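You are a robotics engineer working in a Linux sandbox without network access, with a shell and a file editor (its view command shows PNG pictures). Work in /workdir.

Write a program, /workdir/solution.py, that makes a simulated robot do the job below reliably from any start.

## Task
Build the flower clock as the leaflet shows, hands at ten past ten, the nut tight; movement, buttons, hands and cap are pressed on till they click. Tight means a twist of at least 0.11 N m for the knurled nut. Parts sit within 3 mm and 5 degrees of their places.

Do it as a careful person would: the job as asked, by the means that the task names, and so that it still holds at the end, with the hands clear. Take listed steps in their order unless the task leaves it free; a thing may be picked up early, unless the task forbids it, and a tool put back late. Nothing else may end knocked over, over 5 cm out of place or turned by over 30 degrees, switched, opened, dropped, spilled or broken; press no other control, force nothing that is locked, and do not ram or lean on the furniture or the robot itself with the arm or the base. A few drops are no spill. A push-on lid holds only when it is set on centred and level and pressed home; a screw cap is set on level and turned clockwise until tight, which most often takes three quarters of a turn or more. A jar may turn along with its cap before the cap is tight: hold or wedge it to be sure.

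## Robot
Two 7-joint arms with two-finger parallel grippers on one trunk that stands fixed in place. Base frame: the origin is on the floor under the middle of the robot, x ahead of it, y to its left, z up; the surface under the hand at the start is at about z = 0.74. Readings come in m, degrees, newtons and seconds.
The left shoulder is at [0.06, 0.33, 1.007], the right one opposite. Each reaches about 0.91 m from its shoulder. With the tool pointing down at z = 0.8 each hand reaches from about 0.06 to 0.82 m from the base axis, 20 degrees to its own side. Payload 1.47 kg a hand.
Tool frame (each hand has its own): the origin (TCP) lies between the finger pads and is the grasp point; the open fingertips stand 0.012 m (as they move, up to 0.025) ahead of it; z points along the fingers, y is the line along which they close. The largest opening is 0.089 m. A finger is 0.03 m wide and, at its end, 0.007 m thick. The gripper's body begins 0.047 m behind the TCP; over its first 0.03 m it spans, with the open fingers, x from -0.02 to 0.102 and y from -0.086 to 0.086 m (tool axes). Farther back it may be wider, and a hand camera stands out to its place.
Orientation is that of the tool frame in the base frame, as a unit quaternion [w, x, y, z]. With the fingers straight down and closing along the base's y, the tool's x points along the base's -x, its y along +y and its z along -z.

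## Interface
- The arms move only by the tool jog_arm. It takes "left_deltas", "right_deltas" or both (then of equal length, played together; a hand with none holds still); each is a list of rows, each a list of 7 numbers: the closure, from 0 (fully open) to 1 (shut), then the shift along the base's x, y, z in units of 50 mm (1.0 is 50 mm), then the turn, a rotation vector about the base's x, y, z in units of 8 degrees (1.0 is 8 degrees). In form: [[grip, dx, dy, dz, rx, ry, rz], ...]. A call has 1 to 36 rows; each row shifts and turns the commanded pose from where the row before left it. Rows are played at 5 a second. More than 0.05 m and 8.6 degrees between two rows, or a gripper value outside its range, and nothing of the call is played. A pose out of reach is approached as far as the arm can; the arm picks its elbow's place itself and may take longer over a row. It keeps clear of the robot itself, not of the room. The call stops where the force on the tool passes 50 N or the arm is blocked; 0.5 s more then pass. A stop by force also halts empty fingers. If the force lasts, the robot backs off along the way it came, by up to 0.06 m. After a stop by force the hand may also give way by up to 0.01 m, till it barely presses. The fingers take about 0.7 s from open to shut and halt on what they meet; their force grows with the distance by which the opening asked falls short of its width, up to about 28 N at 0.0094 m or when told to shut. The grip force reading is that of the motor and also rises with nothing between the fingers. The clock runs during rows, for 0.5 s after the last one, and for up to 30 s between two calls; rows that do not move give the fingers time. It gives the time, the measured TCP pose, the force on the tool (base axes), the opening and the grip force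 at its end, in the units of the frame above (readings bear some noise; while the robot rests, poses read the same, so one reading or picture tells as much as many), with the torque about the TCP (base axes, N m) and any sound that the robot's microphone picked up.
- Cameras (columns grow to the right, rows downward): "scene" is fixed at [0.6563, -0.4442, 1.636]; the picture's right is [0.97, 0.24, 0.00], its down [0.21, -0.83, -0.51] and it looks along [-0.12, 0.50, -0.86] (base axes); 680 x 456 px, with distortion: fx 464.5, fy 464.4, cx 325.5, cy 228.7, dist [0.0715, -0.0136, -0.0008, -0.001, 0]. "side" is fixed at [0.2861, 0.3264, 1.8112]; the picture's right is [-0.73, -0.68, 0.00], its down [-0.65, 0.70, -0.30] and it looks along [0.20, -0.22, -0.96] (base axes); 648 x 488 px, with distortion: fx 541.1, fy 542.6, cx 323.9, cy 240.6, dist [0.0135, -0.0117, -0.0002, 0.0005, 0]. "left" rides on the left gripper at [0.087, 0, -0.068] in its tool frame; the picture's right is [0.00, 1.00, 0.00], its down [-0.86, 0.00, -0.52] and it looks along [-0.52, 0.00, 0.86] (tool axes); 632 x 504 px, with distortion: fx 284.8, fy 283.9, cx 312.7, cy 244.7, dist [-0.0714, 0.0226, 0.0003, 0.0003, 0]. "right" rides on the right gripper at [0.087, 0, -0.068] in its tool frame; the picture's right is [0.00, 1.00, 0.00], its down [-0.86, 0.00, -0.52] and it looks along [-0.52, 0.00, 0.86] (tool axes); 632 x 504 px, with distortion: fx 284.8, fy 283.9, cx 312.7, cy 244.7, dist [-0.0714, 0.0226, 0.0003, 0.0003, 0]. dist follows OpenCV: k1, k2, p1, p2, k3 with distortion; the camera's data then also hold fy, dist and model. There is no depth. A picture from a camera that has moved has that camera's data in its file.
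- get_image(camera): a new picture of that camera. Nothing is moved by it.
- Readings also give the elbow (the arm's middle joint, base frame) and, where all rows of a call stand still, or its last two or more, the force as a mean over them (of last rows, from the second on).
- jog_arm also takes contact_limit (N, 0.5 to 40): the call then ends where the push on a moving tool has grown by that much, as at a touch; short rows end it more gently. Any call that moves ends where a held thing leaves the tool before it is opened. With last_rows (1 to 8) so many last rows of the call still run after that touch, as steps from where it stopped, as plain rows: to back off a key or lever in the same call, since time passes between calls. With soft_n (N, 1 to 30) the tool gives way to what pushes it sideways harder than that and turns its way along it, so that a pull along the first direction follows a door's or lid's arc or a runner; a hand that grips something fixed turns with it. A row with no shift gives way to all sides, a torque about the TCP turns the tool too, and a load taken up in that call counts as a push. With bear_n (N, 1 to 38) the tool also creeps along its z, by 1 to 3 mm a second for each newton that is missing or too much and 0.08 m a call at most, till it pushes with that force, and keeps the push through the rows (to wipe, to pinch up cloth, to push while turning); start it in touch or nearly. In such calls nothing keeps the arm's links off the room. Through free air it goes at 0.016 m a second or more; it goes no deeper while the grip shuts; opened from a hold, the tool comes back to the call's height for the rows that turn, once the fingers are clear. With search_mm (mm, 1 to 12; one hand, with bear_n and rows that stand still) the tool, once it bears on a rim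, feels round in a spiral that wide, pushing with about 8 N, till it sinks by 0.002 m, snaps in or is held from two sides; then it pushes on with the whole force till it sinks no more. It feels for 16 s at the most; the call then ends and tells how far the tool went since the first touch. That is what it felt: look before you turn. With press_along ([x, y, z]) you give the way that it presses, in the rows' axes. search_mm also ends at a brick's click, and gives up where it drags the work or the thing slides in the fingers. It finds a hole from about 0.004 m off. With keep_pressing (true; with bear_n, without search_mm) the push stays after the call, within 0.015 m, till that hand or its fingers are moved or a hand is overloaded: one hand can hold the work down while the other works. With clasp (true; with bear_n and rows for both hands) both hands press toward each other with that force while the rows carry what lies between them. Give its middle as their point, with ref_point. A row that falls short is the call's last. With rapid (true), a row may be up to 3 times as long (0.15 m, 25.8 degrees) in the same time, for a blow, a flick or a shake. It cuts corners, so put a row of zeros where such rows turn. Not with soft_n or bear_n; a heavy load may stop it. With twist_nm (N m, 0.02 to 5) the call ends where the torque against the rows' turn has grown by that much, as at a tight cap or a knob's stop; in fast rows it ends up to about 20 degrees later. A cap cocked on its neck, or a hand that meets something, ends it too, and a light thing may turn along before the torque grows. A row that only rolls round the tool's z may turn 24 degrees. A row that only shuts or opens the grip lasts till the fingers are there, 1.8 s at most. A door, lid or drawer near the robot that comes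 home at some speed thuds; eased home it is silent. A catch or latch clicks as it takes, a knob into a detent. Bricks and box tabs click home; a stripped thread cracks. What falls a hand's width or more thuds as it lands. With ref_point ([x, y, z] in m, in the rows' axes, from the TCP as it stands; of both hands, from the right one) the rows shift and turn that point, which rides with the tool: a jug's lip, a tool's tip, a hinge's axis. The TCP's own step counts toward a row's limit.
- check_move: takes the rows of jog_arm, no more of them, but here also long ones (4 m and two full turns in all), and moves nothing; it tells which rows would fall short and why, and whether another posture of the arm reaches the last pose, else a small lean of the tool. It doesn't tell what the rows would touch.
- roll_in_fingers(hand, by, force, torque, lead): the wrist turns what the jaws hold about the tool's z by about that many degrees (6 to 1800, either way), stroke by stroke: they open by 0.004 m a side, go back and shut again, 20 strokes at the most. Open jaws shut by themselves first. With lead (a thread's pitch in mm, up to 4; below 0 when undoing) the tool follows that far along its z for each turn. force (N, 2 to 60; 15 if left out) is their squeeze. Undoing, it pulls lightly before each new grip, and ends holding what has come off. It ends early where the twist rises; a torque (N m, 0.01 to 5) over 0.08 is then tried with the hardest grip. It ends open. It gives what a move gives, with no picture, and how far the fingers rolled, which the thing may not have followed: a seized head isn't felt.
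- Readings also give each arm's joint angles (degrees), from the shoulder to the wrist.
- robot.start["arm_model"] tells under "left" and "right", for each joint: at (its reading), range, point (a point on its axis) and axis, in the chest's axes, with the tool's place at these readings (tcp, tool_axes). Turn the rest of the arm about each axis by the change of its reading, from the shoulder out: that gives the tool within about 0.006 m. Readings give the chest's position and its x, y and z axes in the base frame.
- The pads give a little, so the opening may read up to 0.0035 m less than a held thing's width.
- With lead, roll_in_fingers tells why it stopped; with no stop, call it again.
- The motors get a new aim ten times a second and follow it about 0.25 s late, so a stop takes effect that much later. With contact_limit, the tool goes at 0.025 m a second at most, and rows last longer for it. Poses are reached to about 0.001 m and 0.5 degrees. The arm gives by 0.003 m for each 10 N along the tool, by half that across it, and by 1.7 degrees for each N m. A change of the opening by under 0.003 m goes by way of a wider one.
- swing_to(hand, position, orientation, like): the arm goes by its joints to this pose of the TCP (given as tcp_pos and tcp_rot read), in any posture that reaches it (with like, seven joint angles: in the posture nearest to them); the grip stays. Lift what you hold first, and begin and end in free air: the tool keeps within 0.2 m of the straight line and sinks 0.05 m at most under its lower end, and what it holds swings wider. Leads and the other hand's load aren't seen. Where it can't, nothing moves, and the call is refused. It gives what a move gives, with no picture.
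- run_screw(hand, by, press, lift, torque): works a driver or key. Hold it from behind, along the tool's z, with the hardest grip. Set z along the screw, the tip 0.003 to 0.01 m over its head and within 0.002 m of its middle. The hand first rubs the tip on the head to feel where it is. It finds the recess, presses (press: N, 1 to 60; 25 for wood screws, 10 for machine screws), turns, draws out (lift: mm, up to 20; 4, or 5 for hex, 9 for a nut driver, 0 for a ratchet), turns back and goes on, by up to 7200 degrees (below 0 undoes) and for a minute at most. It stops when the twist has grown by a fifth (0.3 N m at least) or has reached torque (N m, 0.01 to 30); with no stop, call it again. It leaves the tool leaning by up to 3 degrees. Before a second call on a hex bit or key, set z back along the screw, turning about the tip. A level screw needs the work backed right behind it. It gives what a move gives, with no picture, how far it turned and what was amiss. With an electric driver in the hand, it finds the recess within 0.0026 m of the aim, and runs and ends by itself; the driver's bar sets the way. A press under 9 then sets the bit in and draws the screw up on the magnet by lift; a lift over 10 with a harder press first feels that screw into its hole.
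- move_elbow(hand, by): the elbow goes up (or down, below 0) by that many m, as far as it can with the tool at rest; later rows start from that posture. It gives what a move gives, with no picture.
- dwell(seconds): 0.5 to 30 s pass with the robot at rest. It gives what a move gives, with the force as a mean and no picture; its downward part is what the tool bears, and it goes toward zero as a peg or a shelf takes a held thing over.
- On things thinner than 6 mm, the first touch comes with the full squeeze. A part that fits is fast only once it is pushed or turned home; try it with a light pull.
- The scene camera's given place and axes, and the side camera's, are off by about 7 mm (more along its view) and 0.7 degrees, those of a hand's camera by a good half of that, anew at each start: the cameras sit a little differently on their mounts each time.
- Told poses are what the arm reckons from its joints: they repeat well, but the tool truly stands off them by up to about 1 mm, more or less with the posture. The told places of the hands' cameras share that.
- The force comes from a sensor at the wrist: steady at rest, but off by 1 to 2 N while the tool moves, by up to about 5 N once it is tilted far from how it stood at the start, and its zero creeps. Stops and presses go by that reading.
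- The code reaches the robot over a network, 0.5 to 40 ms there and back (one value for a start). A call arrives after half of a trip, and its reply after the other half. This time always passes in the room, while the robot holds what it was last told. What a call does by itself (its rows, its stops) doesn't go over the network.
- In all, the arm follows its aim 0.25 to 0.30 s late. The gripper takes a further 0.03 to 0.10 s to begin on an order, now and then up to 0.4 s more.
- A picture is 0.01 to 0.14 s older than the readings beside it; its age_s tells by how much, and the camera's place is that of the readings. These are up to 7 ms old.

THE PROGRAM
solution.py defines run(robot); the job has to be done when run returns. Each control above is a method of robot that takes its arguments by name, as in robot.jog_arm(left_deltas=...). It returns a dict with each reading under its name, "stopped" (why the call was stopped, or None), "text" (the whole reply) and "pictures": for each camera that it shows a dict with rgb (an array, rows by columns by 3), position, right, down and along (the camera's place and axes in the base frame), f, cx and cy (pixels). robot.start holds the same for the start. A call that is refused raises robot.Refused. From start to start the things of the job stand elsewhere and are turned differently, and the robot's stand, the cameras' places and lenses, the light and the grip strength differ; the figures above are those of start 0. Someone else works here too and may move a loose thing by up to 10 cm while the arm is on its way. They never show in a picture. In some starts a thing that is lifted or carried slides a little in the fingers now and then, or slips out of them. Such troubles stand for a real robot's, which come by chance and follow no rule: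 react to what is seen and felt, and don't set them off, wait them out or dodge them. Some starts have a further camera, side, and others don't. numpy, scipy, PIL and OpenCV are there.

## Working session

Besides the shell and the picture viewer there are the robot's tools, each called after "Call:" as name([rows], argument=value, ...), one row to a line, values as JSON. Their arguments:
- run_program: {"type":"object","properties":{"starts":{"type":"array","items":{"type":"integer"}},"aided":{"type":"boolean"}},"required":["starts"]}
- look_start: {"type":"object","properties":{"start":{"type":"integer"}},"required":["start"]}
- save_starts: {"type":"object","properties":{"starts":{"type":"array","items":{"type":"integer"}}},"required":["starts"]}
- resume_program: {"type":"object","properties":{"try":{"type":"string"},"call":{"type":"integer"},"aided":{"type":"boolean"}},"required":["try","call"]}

Start 0 reads:
time: 0.0
left_tcp_pos: [0.5691, 0.3276, 0.9972]
left_tcp_rot: [0.001, -0.002, 1.0, 0.0]
left_wrist_force: [0.0, 0.0, 0.0]
left_ft_torque: [0.0, 0.0, 0.0]
left_gripper_width: 0.0888
left_grasp_force: 0.2
left_joint angles: [111.2, -48.6, -83.4, 100.7, -48.3, 87.7, -146.2]
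left_elbow: [0.1871, 0.5119, 1.2051]
right_tcp_pos: [0.3774, -0.1071, 1.0772]
right_tcp_rot: [0.0, 0.0, 1.0, 0.0]
right_wrist_force: [0.0, 0.0, 0.0]
right_ft_torque: [0.0, 0.0, 0.0]
right_gripper_width: 0.0888
right_grasp_force: 0.1
right_joint angles: [49.5, -18.2, -12.1, 116.9, -3.8, 80.9, -141.4]
right_elbow: [0.041, -0.3701, 1.3008]
chest position: [-0.0001, 0.0001, 1.0071]
chest axes: [[1.0, 0.0004, 0.0], [-0.0004, 1.0, 0.0], [0.0, 0.0, 1.0]]
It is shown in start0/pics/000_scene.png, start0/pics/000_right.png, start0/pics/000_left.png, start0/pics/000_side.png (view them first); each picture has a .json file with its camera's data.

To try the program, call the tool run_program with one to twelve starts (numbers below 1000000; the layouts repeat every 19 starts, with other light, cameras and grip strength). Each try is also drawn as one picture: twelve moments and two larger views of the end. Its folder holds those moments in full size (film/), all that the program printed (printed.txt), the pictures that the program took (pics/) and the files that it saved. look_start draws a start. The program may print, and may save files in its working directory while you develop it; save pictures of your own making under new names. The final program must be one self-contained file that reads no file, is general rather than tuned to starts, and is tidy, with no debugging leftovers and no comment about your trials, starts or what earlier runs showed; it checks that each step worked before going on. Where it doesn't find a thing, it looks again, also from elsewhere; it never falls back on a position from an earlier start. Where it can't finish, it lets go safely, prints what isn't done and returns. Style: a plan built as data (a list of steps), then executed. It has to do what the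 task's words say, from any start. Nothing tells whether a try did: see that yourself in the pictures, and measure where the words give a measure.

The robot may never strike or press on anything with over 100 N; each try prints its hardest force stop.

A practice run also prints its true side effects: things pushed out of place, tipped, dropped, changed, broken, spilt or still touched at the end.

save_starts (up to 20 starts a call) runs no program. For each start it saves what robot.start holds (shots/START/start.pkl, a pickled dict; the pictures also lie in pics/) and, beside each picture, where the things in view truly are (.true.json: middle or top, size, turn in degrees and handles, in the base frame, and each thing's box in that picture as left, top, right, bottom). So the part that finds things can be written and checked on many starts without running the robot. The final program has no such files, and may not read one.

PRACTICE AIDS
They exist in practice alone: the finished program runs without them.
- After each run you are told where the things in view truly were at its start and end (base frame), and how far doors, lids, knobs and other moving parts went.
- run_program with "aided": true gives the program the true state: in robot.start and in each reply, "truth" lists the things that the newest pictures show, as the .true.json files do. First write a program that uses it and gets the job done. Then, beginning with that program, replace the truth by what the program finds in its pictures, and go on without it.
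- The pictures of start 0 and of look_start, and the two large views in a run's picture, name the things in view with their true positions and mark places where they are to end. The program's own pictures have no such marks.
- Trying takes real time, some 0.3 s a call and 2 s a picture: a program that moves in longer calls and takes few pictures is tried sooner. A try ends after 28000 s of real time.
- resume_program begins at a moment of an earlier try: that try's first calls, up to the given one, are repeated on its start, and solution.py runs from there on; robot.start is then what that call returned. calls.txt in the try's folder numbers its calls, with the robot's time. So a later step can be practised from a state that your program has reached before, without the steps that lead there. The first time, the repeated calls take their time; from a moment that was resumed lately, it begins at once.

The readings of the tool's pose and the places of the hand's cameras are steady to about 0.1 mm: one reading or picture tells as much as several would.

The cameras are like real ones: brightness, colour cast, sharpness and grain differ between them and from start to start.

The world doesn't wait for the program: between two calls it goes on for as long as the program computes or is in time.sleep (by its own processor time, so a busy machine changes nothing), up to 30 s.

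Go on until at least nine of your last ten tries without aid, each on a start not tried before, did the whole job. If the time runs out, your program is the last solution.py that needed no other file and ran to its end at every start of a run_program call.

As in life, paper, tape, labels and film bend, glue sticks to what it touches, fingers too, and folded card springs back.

```bash
cd /workdir; ls -laR . | head -50; for f in start0/pics/*.json; do echo $f; cat $f; echo; done; nproc; free -g; python3 -V
```

```text
.:
total 16
drwxr-xr-x  4 agent agent 4096 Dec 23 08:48 .
drwxr-xr-x 22 root  root  4096 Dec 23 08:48 ..
drwxr-xr-x  2 agent agent 4096 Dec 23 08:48 pics
drwxr-xr-x  3 agent agent 4096 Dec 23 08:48 start0

./pics:
total 8
drwxr-xr-x 2 agent agent 4096 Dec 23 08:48 .
drwxr-xr-x 4 agent agent 4096 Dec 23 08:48 ..

./start0:
total 12
drwxr-xr-x 3 agent agent 4096 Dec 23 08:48 .
drwxr-xr-x 4 agent agent 4096 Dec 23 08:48 ..
drwxr-xr-x 2 agent agent 4096 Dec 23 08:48 pics

./start0/pics:
total 1812
drwxr-xr-x 2 agent agent   4096 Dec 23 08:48 .
drwxr-xr-x 3 agent agent   4096 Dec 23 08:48 ..
-rw-r--r-- 1 agent agent    271 Jan  1  1970 000_left.json
-rw-r--r-- 1 agent agent 474393 Jan  1  1970 000_left.png
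-rw-r--r-- 1 agent agent    270 Jan  1  1970 000_right.json
-rw-r--r-- 1 agent agent 484873 Jan  1  1970 000_right.png
-rw-r--r-- 1 agent agent    276 Jan  1  1970 000_scene.json
-rw-r--r-- 1 agent agent 421389 Jan  1  1970 000_scene.png
-rw-r--r-- 1 agent agent    275 Jan  1  1970 000_side.json
-rw-r--r-- 1 agent agent 443508 Jan  1  1970 000_side.png
start0/pics/000_left.json
{"position": [0.484, 0.3269, 1.0651], "right": [-0.002, 1.0, 0.0015], "down": [0.8547, 0.0009, 0.5192], "along": [0.5192, 0.0023, -0.8547], "f": 284.8, "cx": 312.7, "cy": 244.7, "fy": 283.9, "dist": [-0.0714, 0.0226, 0.0003, 0.0003, 0], "model": "radial", "age_s": 0.023}
start0/pics/000_right.json
{"position": [0.2892, -0.1073, 1.1456], "right": [0.0017, 1.0, 0.0022], "down": [0.856, -0.0027, 0.517], "along": [0.517, 0.0009, -0.856], "f": 284.8, "cx": 312.7, "cy": 244.7, "fy": 283.9, "dist": [-0.0714, 0.0226, 0.0003, 0.0003, 0], "model": "radial", "age_s": 0.026}
start0/pics/000_scene.json
{"position": [0.6563, -0.4442, 1.636], "right": [0.9701, 0.2426, 0.0], "down": [0.2086, -0.8341, -0.5107], "along": [-0.1239, 0.4954, -0.8598], "f": 464.5, "cx": 325.5, "cy": 228.7, "fy": 464.4, "dist": [0.0715, -0.0136, -0.0008, -0.001, 0], "model": "radial", "age_s": 0.094}
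start0/pics/000_side.json
{"position": [0.2861, 0.3264, 1.8112], "right": [-0.7295, -0.6839, 0.0], "down": [-0.6534, 0.697, -0.2953], "along": [0.202, -0.2154, -0.9554], "f": 541.1, "cx": 323.9, "cy": 240.6, "fy": 542.6, "dist": [0.0135, -0.0117, -0.0002, 0.0005, 0], "model": "radial", "age_s": 0.07}
2
               total        used        free      shared  buff/cache   available
Mem:               3           0           3           0           0           3
Swap:              0           0           0
Python 3.13.15
```

View /workdir/start0/pics/000_scene.png

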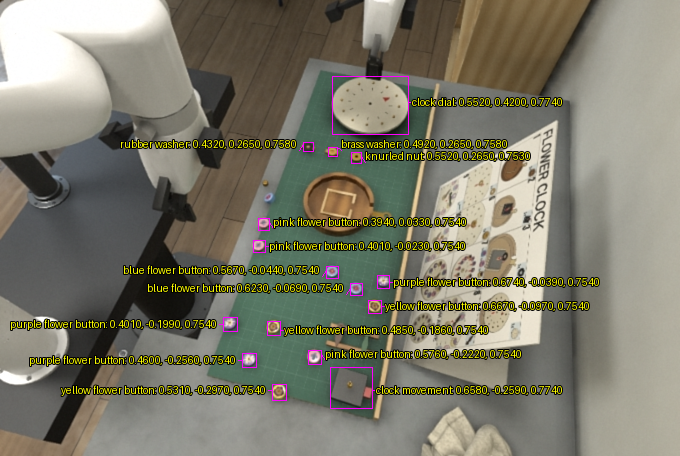

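View /workdir/start0/pics/000_right.png

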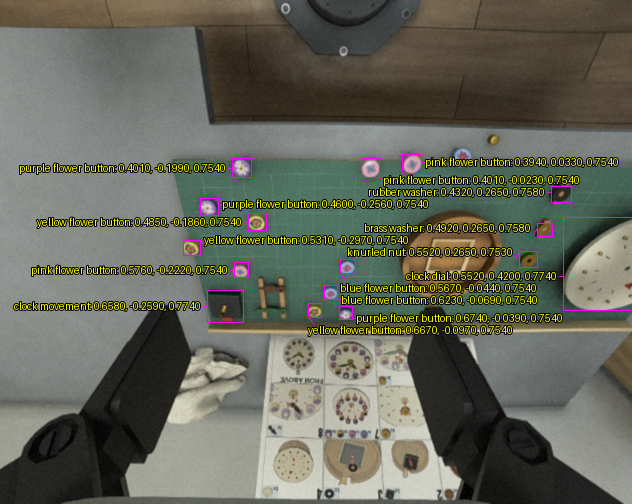

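View /workdir/start0/pics/000_left.png

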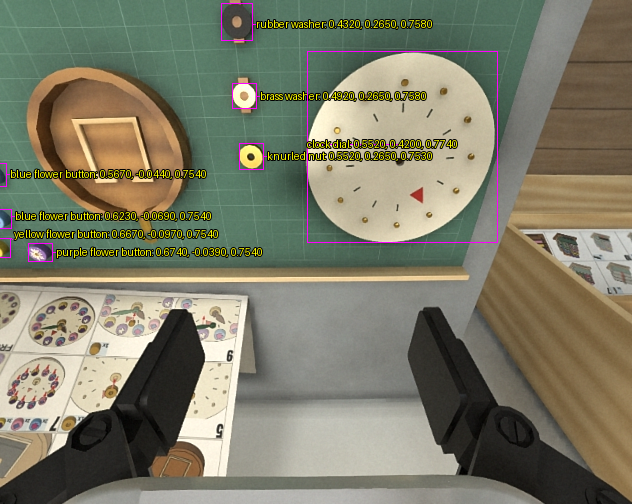

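View /workdir/start0/pics/000_side.png

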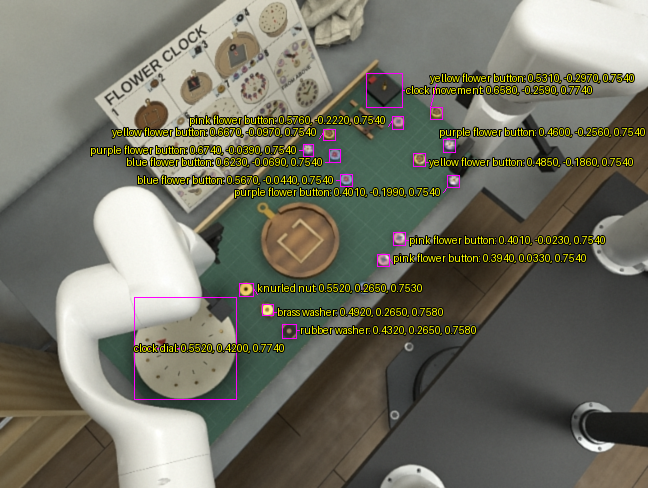

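Call:
save_starts(starts=[0,1,2,3,4,5,6,7,8,9,10,11,12,13,14,15,16,17,18])

```text
shots/0: start.pkl, pics/000_scene.true.json, pics/000_right.true.json, pics/000_left.true.json, pics/000_side.true.json
shots/1: start.pkl, pics/000_scene.true.json, pics/000_right.true.json, pics/000_left.true.json, pics/000_side.true.json
shots/2: start.pkl, pics/000_scene.true.json, pics/000_right.true.json, pics/000_left.true.json, pics/000_side.true.json
shots/3: start.pkl, pics/000_scene.true.json, pics/000_right.true.json, pics/000_left.true.json, pics/000_side.true.json
shots/4: start.pkl, pics/000_scene.true.json, pics/000_right.true.json, pics/000_left.true.json, pics/000_side.true.json
shots/5: start.pkl, pics/000_scene.true.json, pics/000_right.true.json, pics/000_left.true.json, pics/000_side.true.json
shots/6: start.pkl, pics/000_scene.true.json, pics/000_right.true.json, pics/000_left.true.json, pics/000_side.true.json
shots/7: start.pkl, pics/000_scene.true.json, pics/000_right.true.json, pics/000_left.true.json, pics/000_side.true.json
shots/8: start.pkl, pics/000_scene.true.json, pics/000_right.true.json, pics/000_left.true.json, pics/000_side.true.json
shots/9: start.pkl, pics/000_scene.true.json, pics/000_right.true.json, pics/000_left.true.json, pics/000_side.true.json
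shots/10: start.pkl, pics/000_scene.true.json, pics/000_right.true.json, pics/000_left.true.json, pics/000_side.true.json
shots/11: start.pkl, pics/000_scene.true.json, pics/000_right.true.json, pics/000_left.true.json, pics/000_side.true.json
shots/12: start.pkl, pics/000_scene.true.json, pics/000_right.true.json, pics/000_left.true.json, pics/000_side.true.json
shots/13: start.pkl, pics/000_scene.true.json, pics/000_right.true.json, pics/000_left.true.json, pics/000_side.true.json
shots/14: start.pkl, pics/000_scene.true.json, pics/000_right.true.json, pics/000_left.true.json, pics/000_side.true.json
shots/15: start.pkl, pics/000_scene.true.json, pics/000_right.true.json, pics/000_left.true.json, pics/000_side.true.json
shots/16: start.pkl, pics/000_scene.true.json, pics/000_right.true.json, pics/000_left.true.json, pics/000_side.true.json
shots/17: start.pkl, pics/000_scene.true.json, pics/000_right.true.json, pics/000_left.true.json, pics/000_side.true.json
shots/18: start.pkl, pics/000_scene.true.json, pics/000_right.true.json, pics/000_left.true.json, pics/000_side.true.json
```

```bash
cd /workdir; ls shots/0 shots/0/pics; for c in scene right left side; do echo $c; cat shots/0/pics/000_$c.true.json; echo; done | cut -c1-6000; python3 -c "
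import pickle
s=pickle.load(open('shots/0/start.pkl','rb'))
for k,v in s.items():
    if k!='pictures': print(k, v)
print({k:(v if k!='rgb' else v.shape) for k,v in s['pictures']['left'].items()})
"; pip list 2>/dev/null
```

```text
shots/0:
pics
start.pkl

shots/0/pics:
000_left.json
000_left.png
000_left.true.json
000_right.json
000_right.png
000_right.true.json
000_scene.json
000_scene.png
000_scene.true.json
000_side.json
000_side.png
000_side.true.json
scene
{"time_s": 0.0, "things": [{"name": "rubber washer", "centre": [0.432, 0.265, 0.758], "size": [0.026, 0.026, 0.002], "yaw": -90.0, "tilt": 0, "foot_top_z": [0.757, 0.759], "box": [303, 142, 313, 151]}, {"name": "brass washer", "centre": [0.492, 0.265, 0.758], "size": [0.022, 0.022, 0.002], "yaw": -90.0, "tilt": 0, "foot_top_z": [0.757, 0.759], "box": [328, 147, 337, 156]}, {"name": "clock dial", "centre": [0.552, 0.42, 0.774], "size": [0.19, 0.19, 0.017], "yaw": -55.0, "tilt": 0, "foot_top_z": [0.766, 0.783], "box": [332, 76, 408, 134]}, {"name": "clock movement", "centre": [0.658, -0.259, 0.774], "size": [0.056, 0.068, 0.05], "yaw": -93.0, "tilt": 0, "foot_top_z": [0.749, 0.799], "box": [330, 367, 372, 408]}, {"name": "knurled nut", "centre": [0.552, 0.265, 0.753], "size": [0.025, 0.025, 0.008], "yaw": -90.0, "tilt": 0, "foot_top_z": [0.749, 0.757], "box": [351, 152, 361, 163]}, {"name": "purple flower button", "centre": [0.674, -0.039, 0.754], "size": [0.024, 0.024, 0.01], "yaw": -77.0, "tilt": 0, "foot_top_z": [0.749, 0.759], "box": [377, 275, 389, 288]}, {"name": "yellow flower button", "centre": [0.667, -0.097, 0.754], "size": [0.024, 0.024, 0.01], "yaw": 104.0, "tilt": 0, "foot_top_z": [0.749, 0.759], "box": [368, 300, 381, 313]}, {"name": "pink flower button", "centre": [0.394, 0.033, 0.754], "size": [0.024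, 0.024, 0.01], "yaw": -69.0, "tilt": 0, "foot_top_z": [0.749, 0.759], "box": [258, 218, 269, 230]}, {"name": "blue flower button", "centre": [0.567, -0.044, 0.754], "size": [0.024, 0.024, 0.01], "yaw": -13.0, "tilt": 0, "foot_top_z": [0.749, 0.759], "box": [326, 266, 338, 278]}, {"name": "purple flower button", "centre": [0.46, -0.256, 0.754], "size": [0.024, 0.024, 0.01], "yaw": 133.0, "tilt": 0, "foot_top_z": [0.749, 0.759], "box": [242, 353, 256, 367]}, {"name": "yellow flower button", "centre": [0.531, -0.297, 0.754], "size": [0.024, 0.024, 0.01], "yaw": 160.0, "tilt": 0, "foot_top_z": [0.749, 0.759], "box": [272, 384, 286, 400]}, {"name": "pink flower button", "centre": [0.401, -0.023, 0.754], "size": [0.024, 0.024, 0.01], "yaw": 151.0, "tilt": 0, "foot_top_z": [0.749, 0.759], "box": [253, 240, 265, 252]}, {"name": "blue flower button", "centre": [0.623, -0.069, 0.754], "size": [0.024, 0.024, 0.01], "yaw": -20.0, "tilt": 0, "foot_top_z": [0.749, 0.759], "box": [350, 283, 362, 295]}, {"name": "purple flower button", "centre": [0.401, -0.199, 0.754], "size": [0.024, 0.024, 0.01], "yaw": -38.0, "tilt": 0, "foot_top_z": [0.749, 0.759], "box": [223, 317, 237, 331]}, {"name": "yellow flower button", "centre": [0.485, -0.186, 0.754], "size": [0.024, 0.024, 0.01], "yaw": 83.0, "tilt": 0, "foot_top_z": [0.749, 0.759], "box": [267, 321, 280, 335]}, {"name": "pink flower button", "centre": [0.576, -0.222, 0.754], "size": [0.024, 0.024, 0.01], "yaw": -10.0, "tilt": 0, "foot_top_z": [0.749, 0.759], "box": [308, 350, 321, 364]}]}
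right
{"time_s": 0.0, "things": [{"name": "rubber washer", "centre": [0.432, 0.265, 0.758], "size": [0.026, 0.026, 0.002], "yaw": -90.0, "tilt": 0, "foot_top_z": [0.757, 0.759], "box": [551, 186, 571, 202]}, {"name": "brass washer", "centre": [0.492, 0.265, 0.758], "size": [0.022, 0.022, 0.002], "yaw": -90.0, "tilt": 0, "foot_top_z": [0.757, 0.759], "box": [537, 223, 552, 236]}, {"name": "clock dial", "centre": [0.552, 0.42, 0.774], "size": [0.19, 0.19, 0.017], "yaw": -55.0, "tilt": 0, "foot_top_z": [0.766, 0.783], "box": [563, 217, 640, 310]}, {"name": "clock movement", "centre": [0.658, -0.259, 0.774], "size": [0.056, 0.068, 0.05], "yaw": -93.0, "tilt": 0, "foot_top_z": [0.749, 0.799], "box": [207, 290, 243, 322]}, {"name": "knurled nut", "centre": [0.552, 0.265, 0.753], "size": [0.025, 0.025, 0.008], "yaw": -90.0, "tilt": 0, "foot_top_z": [0.749, 0.757], "box": [519, 251, 537, 267]}, {"name": "purple flower button", "centre": [0.674, -0.039, 0.754], "size": [0.024, 0.024, 0.01], "yaw": -77.0, "tilt": 0, "foot_top_z": [0.749, 0.759], "box": [339, 306, 352, 319]}, {"name": "yellow flower button", "centre": [0.667, -0.097, 0.754], "size": [0.024, 0.024, 0.01], "yaw": 104.0, "tilt": 0, "foot_top_z": [0.749, 0.759], "box": [308, 303, 321, 317]}, {"name": "pink flower button", "centre": [0.394, 0.033, 0.754], "size": [0.024, 0.024, 0.01], "yaw": -69.0, "tilt": 0, "foot_top_z": [0.749, 0.759], "box": [402, 154, 421, 173]}, {"name": "blue flower button", "centre": [0.567, -0.044, 0.754], "size": [0.024, 0.024, 0.01], "yaw": -13.0, "tilt": 0, "foot_top_z": [0.749, 0.759], "box": [340, 259, 355, 273]}, {"name": "purple flower button", "centre": [0.46, -0.256, 0.754], "size": [0.024, 0.024, 0.01], "yaw": 133.0, "tilt": 0, "foot_top_z": [0.749, 0.759], "box": [200, 198, 218, 215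]}, {"name": "yellow flower button", "centre": [0.531, -0.297, 0.754], "size": [0.024, 0.024, 0.01], "yaw": 160.0, "tilt": 0, "foot_top_z": [0.749, 0.759], "box": [183, 240, 200, 255]}, {"name": "pink flower button", "centre": [0.401, -0.023, 0.754], "size": [0.024, 0.024, 0.01], "yaw": 151.0, "tilt": 0, "foot_top_z": [0.749, 0.759], "box": [361, 158, 379, 177]}, {"name": "blue flower button", "centre": [0.623, -0.069, 0.754], "size": [0.024, 0.024, 0.01], "yaw": -20.0, "tilt": 0, "foot_top_z": [0.749, 0.759], "box": [324, 285, 337, 299]}, {"name": "purple flower button", "centre": [0.401, -0.199, 0.754], "size": [0.024, 0.024, 0.01], "yaw": -38.0, "tilt": 0, "foot_top_z": [0.749, 0.759], "box": [232, 158, 251, 177]}, {"name": "yellow flower button", "centre": [0.485, -0.186, 0.754], "size": [0.024, 0.024, 0.01], "yaw": 83.0, "tilt": 0, "foot_top_z": [0.749, 0.759], "box": [248, 213, 266, 230]}, {"name": "pink flower button", "centre": [0.576, -0.222, 0.754], "size": [0.024, 0.024, 0.01], "yaw": -10.0, "tilt": 0, "foot_top_z": [0.749, 0.759], "box": [234, 262, 248, 277]}]}
left
{"time_s": 0.0, "things": [{"name": "rubber washer", "centre": [0.432, 0.265, 0.758], "size": [0.026, 0.026, 0.002], "yaw": -90.0, "tilt": 0, "foot_top_z": [0.757, 0.759], "box": [221, 3, 252, 40]}, {"name": "brass washer", "centre": [0.492, 0.265, 0.758], "size": [0.022, 0.022, 0.002], "yaw": -90.0, "tilt": 0, "foot_top_z": [0.757, 0.759], "box": [232, 83, 256, 108]}, {"name": "clock dial", "centre": [0.552, 0.42, 0.774], "size": [0.19, 0.19, 0.017], "yaw": -55.0, "tilt": 0, "foot_top_z": [0.766, 0.783], "box": [307, 51, 497, 242]}, {"name": "clock movement", "centre": [0.658, -0.259, 0.774], "size": [0.056, 0.068, 0.05], "yaw": -93.0, "tilt": 0, "foot_top_z": [0.749, 0.799]}, {"name": "knurled nut",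 "centre": [0.552, 0.265, 0.753], "size": [0.025, 0.025, 0.008], "yaw": -90.0, "tilt": 0, "foot_top_z": [0.749, 0.757], "box": [239, 143, 263, 169]}, {"name": "purple flower button", "centre": [0.674, -0.039, 0.754], "size": [0.024, 0.024, 0.01], "yaw": -77.0, "tilt": 0, "foot_top_z": [0.749, 0.759], "box": [28, 243, 52, 261]}, {"name": "yellow flower button", "centre": [0.667, -0.097, 0.754], "size": [0.024, 0.024, 0.01], "yaw": 104.0, "tilt": 0, "foot_top_z": [0.749, 0.759], "box": [-14, 238, 10, 257]}, {"name": "pink flower button", "centre": [0.394, 0.033, 0.754], "size": [0.024, 0.024, 0.01], "yaw": -69.0, "tilt": 0, "foot_top_z": [0.749, 0.759]}, {"name": "blue flower button", "centre": [0.567, -0.044, 0.754], "size": [0.024, 0.024, 0.01], "yaw": -13.0, "tilt": 0, "foot_top_z": [0.749, 0.759], "box": [-14, 163, 6, 186]}, {"name": "purple flower button", "centre": [0.46, -0.256, 0.754], "size": [0.024, 0.024, 0.01], "yaw": 133.0, "tilt": 0, "foot_top_z": [0.749, 0.759]}, {"name": "yellow flower button", "centre": [0.531, -0.297, 0.754], "size": [0.024, 0.024, 0.01], "yaw": 160.0, "tilt": 0, "foot_top_z": [0.749, 0.759]}, {"name": "pink flower button", "centre": [0.401, -0.023, 0.754], "size": [0.024, 0.024, 0.01], "yaw": 151.0, "tilt": 0, "foot_top_z": [0.749, 0.759]}, {"name": "blue flower button", "centre": [0.623, -0.069, 0.754], "size": [0.024, 0.024, 0.01], "yaw": -20.0, "tilt": 0, "foot_top_z": [0.749, 0.759], "box": [-14, 209, 11, 228]}, {"name": "purple flower button", "centre": [0.401, -0.199, 0.754], "size": [0.024, 0.024, 0.01], "yaw": -38.0, "tilt": 0, "foot_top_z": [0.749, 0.759]}, {"name": "yellow flower button", "centre": [0.485, -0.186, 0.754], "size": [0.024, 0.024, 0.01], "yaw": 83.0, "tilt": 0, "foot_top_z": [0.749, 0.759]}, {"name": "pink flower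 button", "centre": [0.576, -0.222, 0.754], "size": [0.024, 0.024, 0.01], "yaw": -10.0, "tilt": 0, "foot_top_z": [0.749, 0.759]}]}
side
{"time_s": 0.0, "things": [{"name": "rubber washer", "centre": [0.432, 0.265, 0.758], "size": [0.026, 0.026, 0.002], "yaw": -90.0, "tilt": 0, "foot_top_z": [0.757, 0.759], "box": [282, 324, 296, 338]}, {"name": "brass washer", "centre": [0.492, 0.265, 0.758], "size": [0.022, 0.022, 0.002], "yaw": -90.0, "tilt": 0, "foot_top_z": [0.757, 0.759], "box": [262, 304, 273, 315]}, {"name": "clock dial", "centre": [0.552, 0.42, 0.774], "size": [0.19, 0.19, 0.017], "yaw": -55.0, "tilt": 0, "foot_top_z": [0.766, 0.783], "box": [134, 297, 236, 399]}, {"name": "clock movement", "centre": [0.658, -0.259, 0.774], "size": [0.056, 0.068, 0.05], "yaw": -93.0, "tilt": 0, "foot_top_z": [0.749, 0.799], "box": [366, 73, 402, 107]}, {"name": "knurled nut", "centre": [0.552, 0.265, 0.753], "size": [0.025, 0.025, 0.008], "yaw": -90.0, "tilt": 0, "foot_top_z": [0.749, 0.757], "box": [239, 283, 253, 296]}, {"name": "purple flower button", "centre": [0.674, -0.039, 0.754], "size": [0.024, 0.024, 0.01], "yaw": -77.0, "tilt": 0, "foot_top_z": [0.749, 0.759], "box": [303, 144, 313, 156]}, {"name": "yellow flower button", "centre": [0.667, -0.097, 0.754], "size": [0.024, 0.024, 0.01], "yaw": 104.0, "tilt": 0, "foot_top_z": [0.749, 0.759], "box": [323, 129, 335, 140]}, {"name": "pink flower button", "centre": [0.394, 0.033, 0.754], "size": [0.024, 0.024, 0.01], "yaw": -69.0, "tilt": 0, "foot_top_z": [0.749, 0.759], "box": [377, 254, 389, 266]}, {"name": "blue flower button", "centre": [0.567, -0.044, 0.754], "size": [0.024, 0.024, 0.01], "yaw": -13.0, "tilt": 0, "foot_top_z": [0.749, 0.759], "box": [340, 174, 352, 186]}, {"name": "purple flower button", "centre": [0.46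, -0.256, 0.754], "size": [0.024, 0.024, 0.01], "yaw": 133.0, "tilt": 0, "foot_top_z": [0.749, 0.759], "box": [443, 139, 455, 152]}, {"name": "yellow flower button", "centre": [0.531, -0.297, 0.754], "size": [0.024, 0.024, 0.01], "yaw": 160.0, "tilt": 0, "foot_top_z": [0.749, 0.759], "box": [430, 107, 442, 119]}, {"name": "pink flower button", "centre": [0.401, -0.023, 0.754], "size": [0.024, 0.024, 0.01], "yaw": 151.0, "tilt": 0, "foot_top_z": [0.749, 0.759], "box": [393, 232, 405, 245]}, {"name": "blue flower button", "centre": [0.623, -0.069, 0.754], "size": [0.024, 0.024, 0.01], "yaw": -20.0, "tilt": 0, "foot_top_z": [0.749, 0.759], "box": [329, 149, 340, 162]}, {"name": "purple flower button", "centre": [0.401, -0.199, 0.754], "size": [0.024, 0.024, 0.01], "yaw": -38.0, "tilt": 0, "foot_top_z": [0.749, 0.759], "box": [447, 175, 459, 187]}, {"name": "yellow flower button", "centre": [0.485, -0.186, 0.754], "size": [0.024, 0.024, 0.01], "yaw": 83.0, "tilt": 0, "foot_top_z": [0.749, 0.759], "box": [413, 153, 425, 166]}, {"name": "pink flower button", "centre": [0.576, -0.222, 0.754], "size": [0.024, 0.024, 0.01], "yaw": -10.0, "tilt": 0, "foot_top_z": [0.749, 0.759], "box": [392, 116, 403, 129]}]}
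stopped None
text time: 0.0
left_tcp_pos: [0.5691, 0.3276, 0.9972]
left_tcp_rot: [0.001, -0.002, 1.0, 0.0]
left_wrist_force: [0.0, 0.0, 0.0]
left_ft_torque: [0.0, 0.0, 0.0]
left_gripper_width: 0.0888
left_grasp_force: 0.2
left_joint angles: [111.2, -48.6, -83.4, 100.7, -48.3, 87.7, -146.2]
left_elbow: [0.1871, 0.5119, 1.2051]
right_tcp_pos: [0.3774, -0.1071, 1.0772]
right_tcp_rot: [0.0, 0.0, 1.0, 0.0]
right_wrist_force: [0.0, 0.0, 0.0]
right_ft_torque: [0.0, 0.0, 0.0]
right_gripper_width: 0.0888
right_grasp_force: 0.1
right_joint angles: [49.5, -18.2, -12.1, 116.9, -3.8, 80.9, -141.4]
right_elbow: [0.041, -0.3701, 1.3008]
chest position: [-0.0001, 0.0001, 1.0071]
chest axes: [[1.0, 0.0004, 0.0], [-0.0004, 1.0, 0.0], [0.0, 0.0, 1.0]]
time 0.0
left_tcp_pos [0.5691, 0.3276, 0.9972]
left_tcp_rot [0.001, -0.002, 1.0, 0.0]
left_wrist_force [0.0, 0.0, 0.0]
left_ft_torque [0.0, 0.0, 0.0]
left_gripper_width 0.0888
left_grasp_force 0.2
left_joint angles [111.2, -48.6, -83.4, 100.7, -48.3, 87.7, -146.2]
left_elbow [0.1871, 0.5119, 1.2051]
right_tcp_pos [0.3774, -0.1071, 1.0772]
right_tcp_rot [0.0, 0.0, 1.0, 0.0]
right_wrist_force [0.0, 0.0, 0.0]
right_ft_torque [0.0, 0.0, 0.0]
right_gripper_width 0.0888
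right_grasp_force 0.1
right_joint angles [49.5, -18.2, -12.1, 116.9, -3.8, 80.9, -141.4]
right_elbow [0.041, -0.3701, 1.3008]
chest position [-0.0001, 0.0001, 1.0071]
chest axes [[1.0, 0.0004, 0.0], [-0.0004, 1.0, 0.0], [0.0, 0.0, 1.0]]
arm_model {'left': {'at': [111.23, -48.59, -83.4, 100.73, -48.26, 87.66, -146.21], 'range': [[-175.0, 175.0], [-116.0, 118.0], [-175.0, 175.0], [-3.0, 181.0], [-175.0, 175.0], [-95.0, 178.0], [-175.0, 175.0]], 'point': [[0.06, 0.33, 0.0], [0.06, 0.33, 0.0], [0.1396, 0.5348, 0.1938], [0.1867, 0.5122, 0.1983], [0.5054, 0.3697, 0.2368], [0.5054, 0.3697, 0.2368], [0.5689, 0.3276, 0.14]], 'axis': [[0.0, 0.0, -1.0], [0.9321, -0.3622, 0.0], [-0.2716, -0.6991, -0.6615], [0.3452, 0.5708, -0.745], [-0.8321, 0.5533, 0.0383], [0.5537, 0.8327, 0.001], [-0.0026, 0.0006, 1.0]], 'slides': [False, False, False, False, False, False, False], 'tcp': [0.5693, 0.3275, -0.0098], 'tool_axes': [[-1.0, -0.0029, -0.0026], [-0.0029, 1.0, -0.0006], [0.0026, -0.0006, -1.0]]}, 'right': {'at': [49.52, -18.19, -12.09, 116.87, -3.79, 80.92, -141.36], 'range': [[-175.0, 175.0], [-116.0, 118.0], [-175.0, 175.0], [-3.0, 181.0], [-175.0, 175.0], [-95.0, 178.0], [-175.0, 175.0]], 'point': [[0.06, -0.33, 0.0], [0.06, -0.33, 0.0], [0.0006, -0.3996, 0.2784], [0.0407, -0.3696, 0.2944], [0.3176, -0.1549, 0.3169], [0.3176, -0.1549, 0.3169], [0.3771, -0.1074, 0.22]], 'axis': [[0.0, 0.0, 1.0], [-0.7606, 0.6492, 0.0], [-0.2026, -0.2374, 0.9501], [-0.6146, 0.7861, 0.0654], [0.7716, 0.6164, -0.1572], [-0.6241, 0.7813, 0.0002], [0.0004, 0.0005, -1.0]], 'slides': [False, False, False, False, False, False, False], 'tcp': [0.3771, -0.1074, 0.0702], 'tool_axes': [[-1.0, 0.0004, -0.0004], [0.0004, 1.0, 0.0005], [0.0004, 0.0005, -1.0]]}}
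{'position': array([0.484 , 0.3269, 1.0651]), 'right': array([-0.002 ,  1.    ,  0.0015]), 'down': array([0.8547, 0.0009, 0.5192]), 'along': array([ 0.5192,  0.0023, -0.8547]), 'f': 284.8, 'cx': 312.7, 'cy': 244.7, 'fy': 283.9, 'dist': array([-0.0714,  0.0226,  0.0003,  0.0003,  0.    ]), 'model': 'radial', 'age_s': 0.023, 'rgb': (504, 632, 3)}
```

```bash
cd /workdir; mkdir -p v; cat > mont.py <<'E'
import sys, numpy as np
from PIL import Image, ImageDraw
def mont(ims, cols, out, labels=None, scale=1):
    ims=[Image.open(i).convert('RGB') if isinstance(i,str) else (Image.fromarray(i) if isinstance(i,np.ndarray) else i) for i in ims]
    if scale!=1: ims=[i.resize((int(i.width*scale),int(i.height*scale)),Image.LANCZOS) for i in ims]
    w=max(i.width for i in ims); h=max(i.height for i in ims)
    rows=(len(ims)+cols-1)//cols
    M=Image.new('RGB',(w*cols,h*rows))
    for k,i in enumerate(ims):
        M.paste(i,((k%cols)*w,(k//cols)*h))
        if labels: ImageDraw.Draw(M).text(((k%cols)*w+4,(k//cols)*h+4),str(labels[k]),fill=(255,255,0))
    M.save(out)
E
python3 -c "
from mont import *
mont([f'shots/{i}/pics/000_scene.png' for i in range(1,10)],3,'v/a.png',range(1,10))
mont([f'shots/{i}/pics/000_scene.png' for i in range(10,19)],3,'v/b.png',range(10,19))
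"
```

```text
(no output)
```

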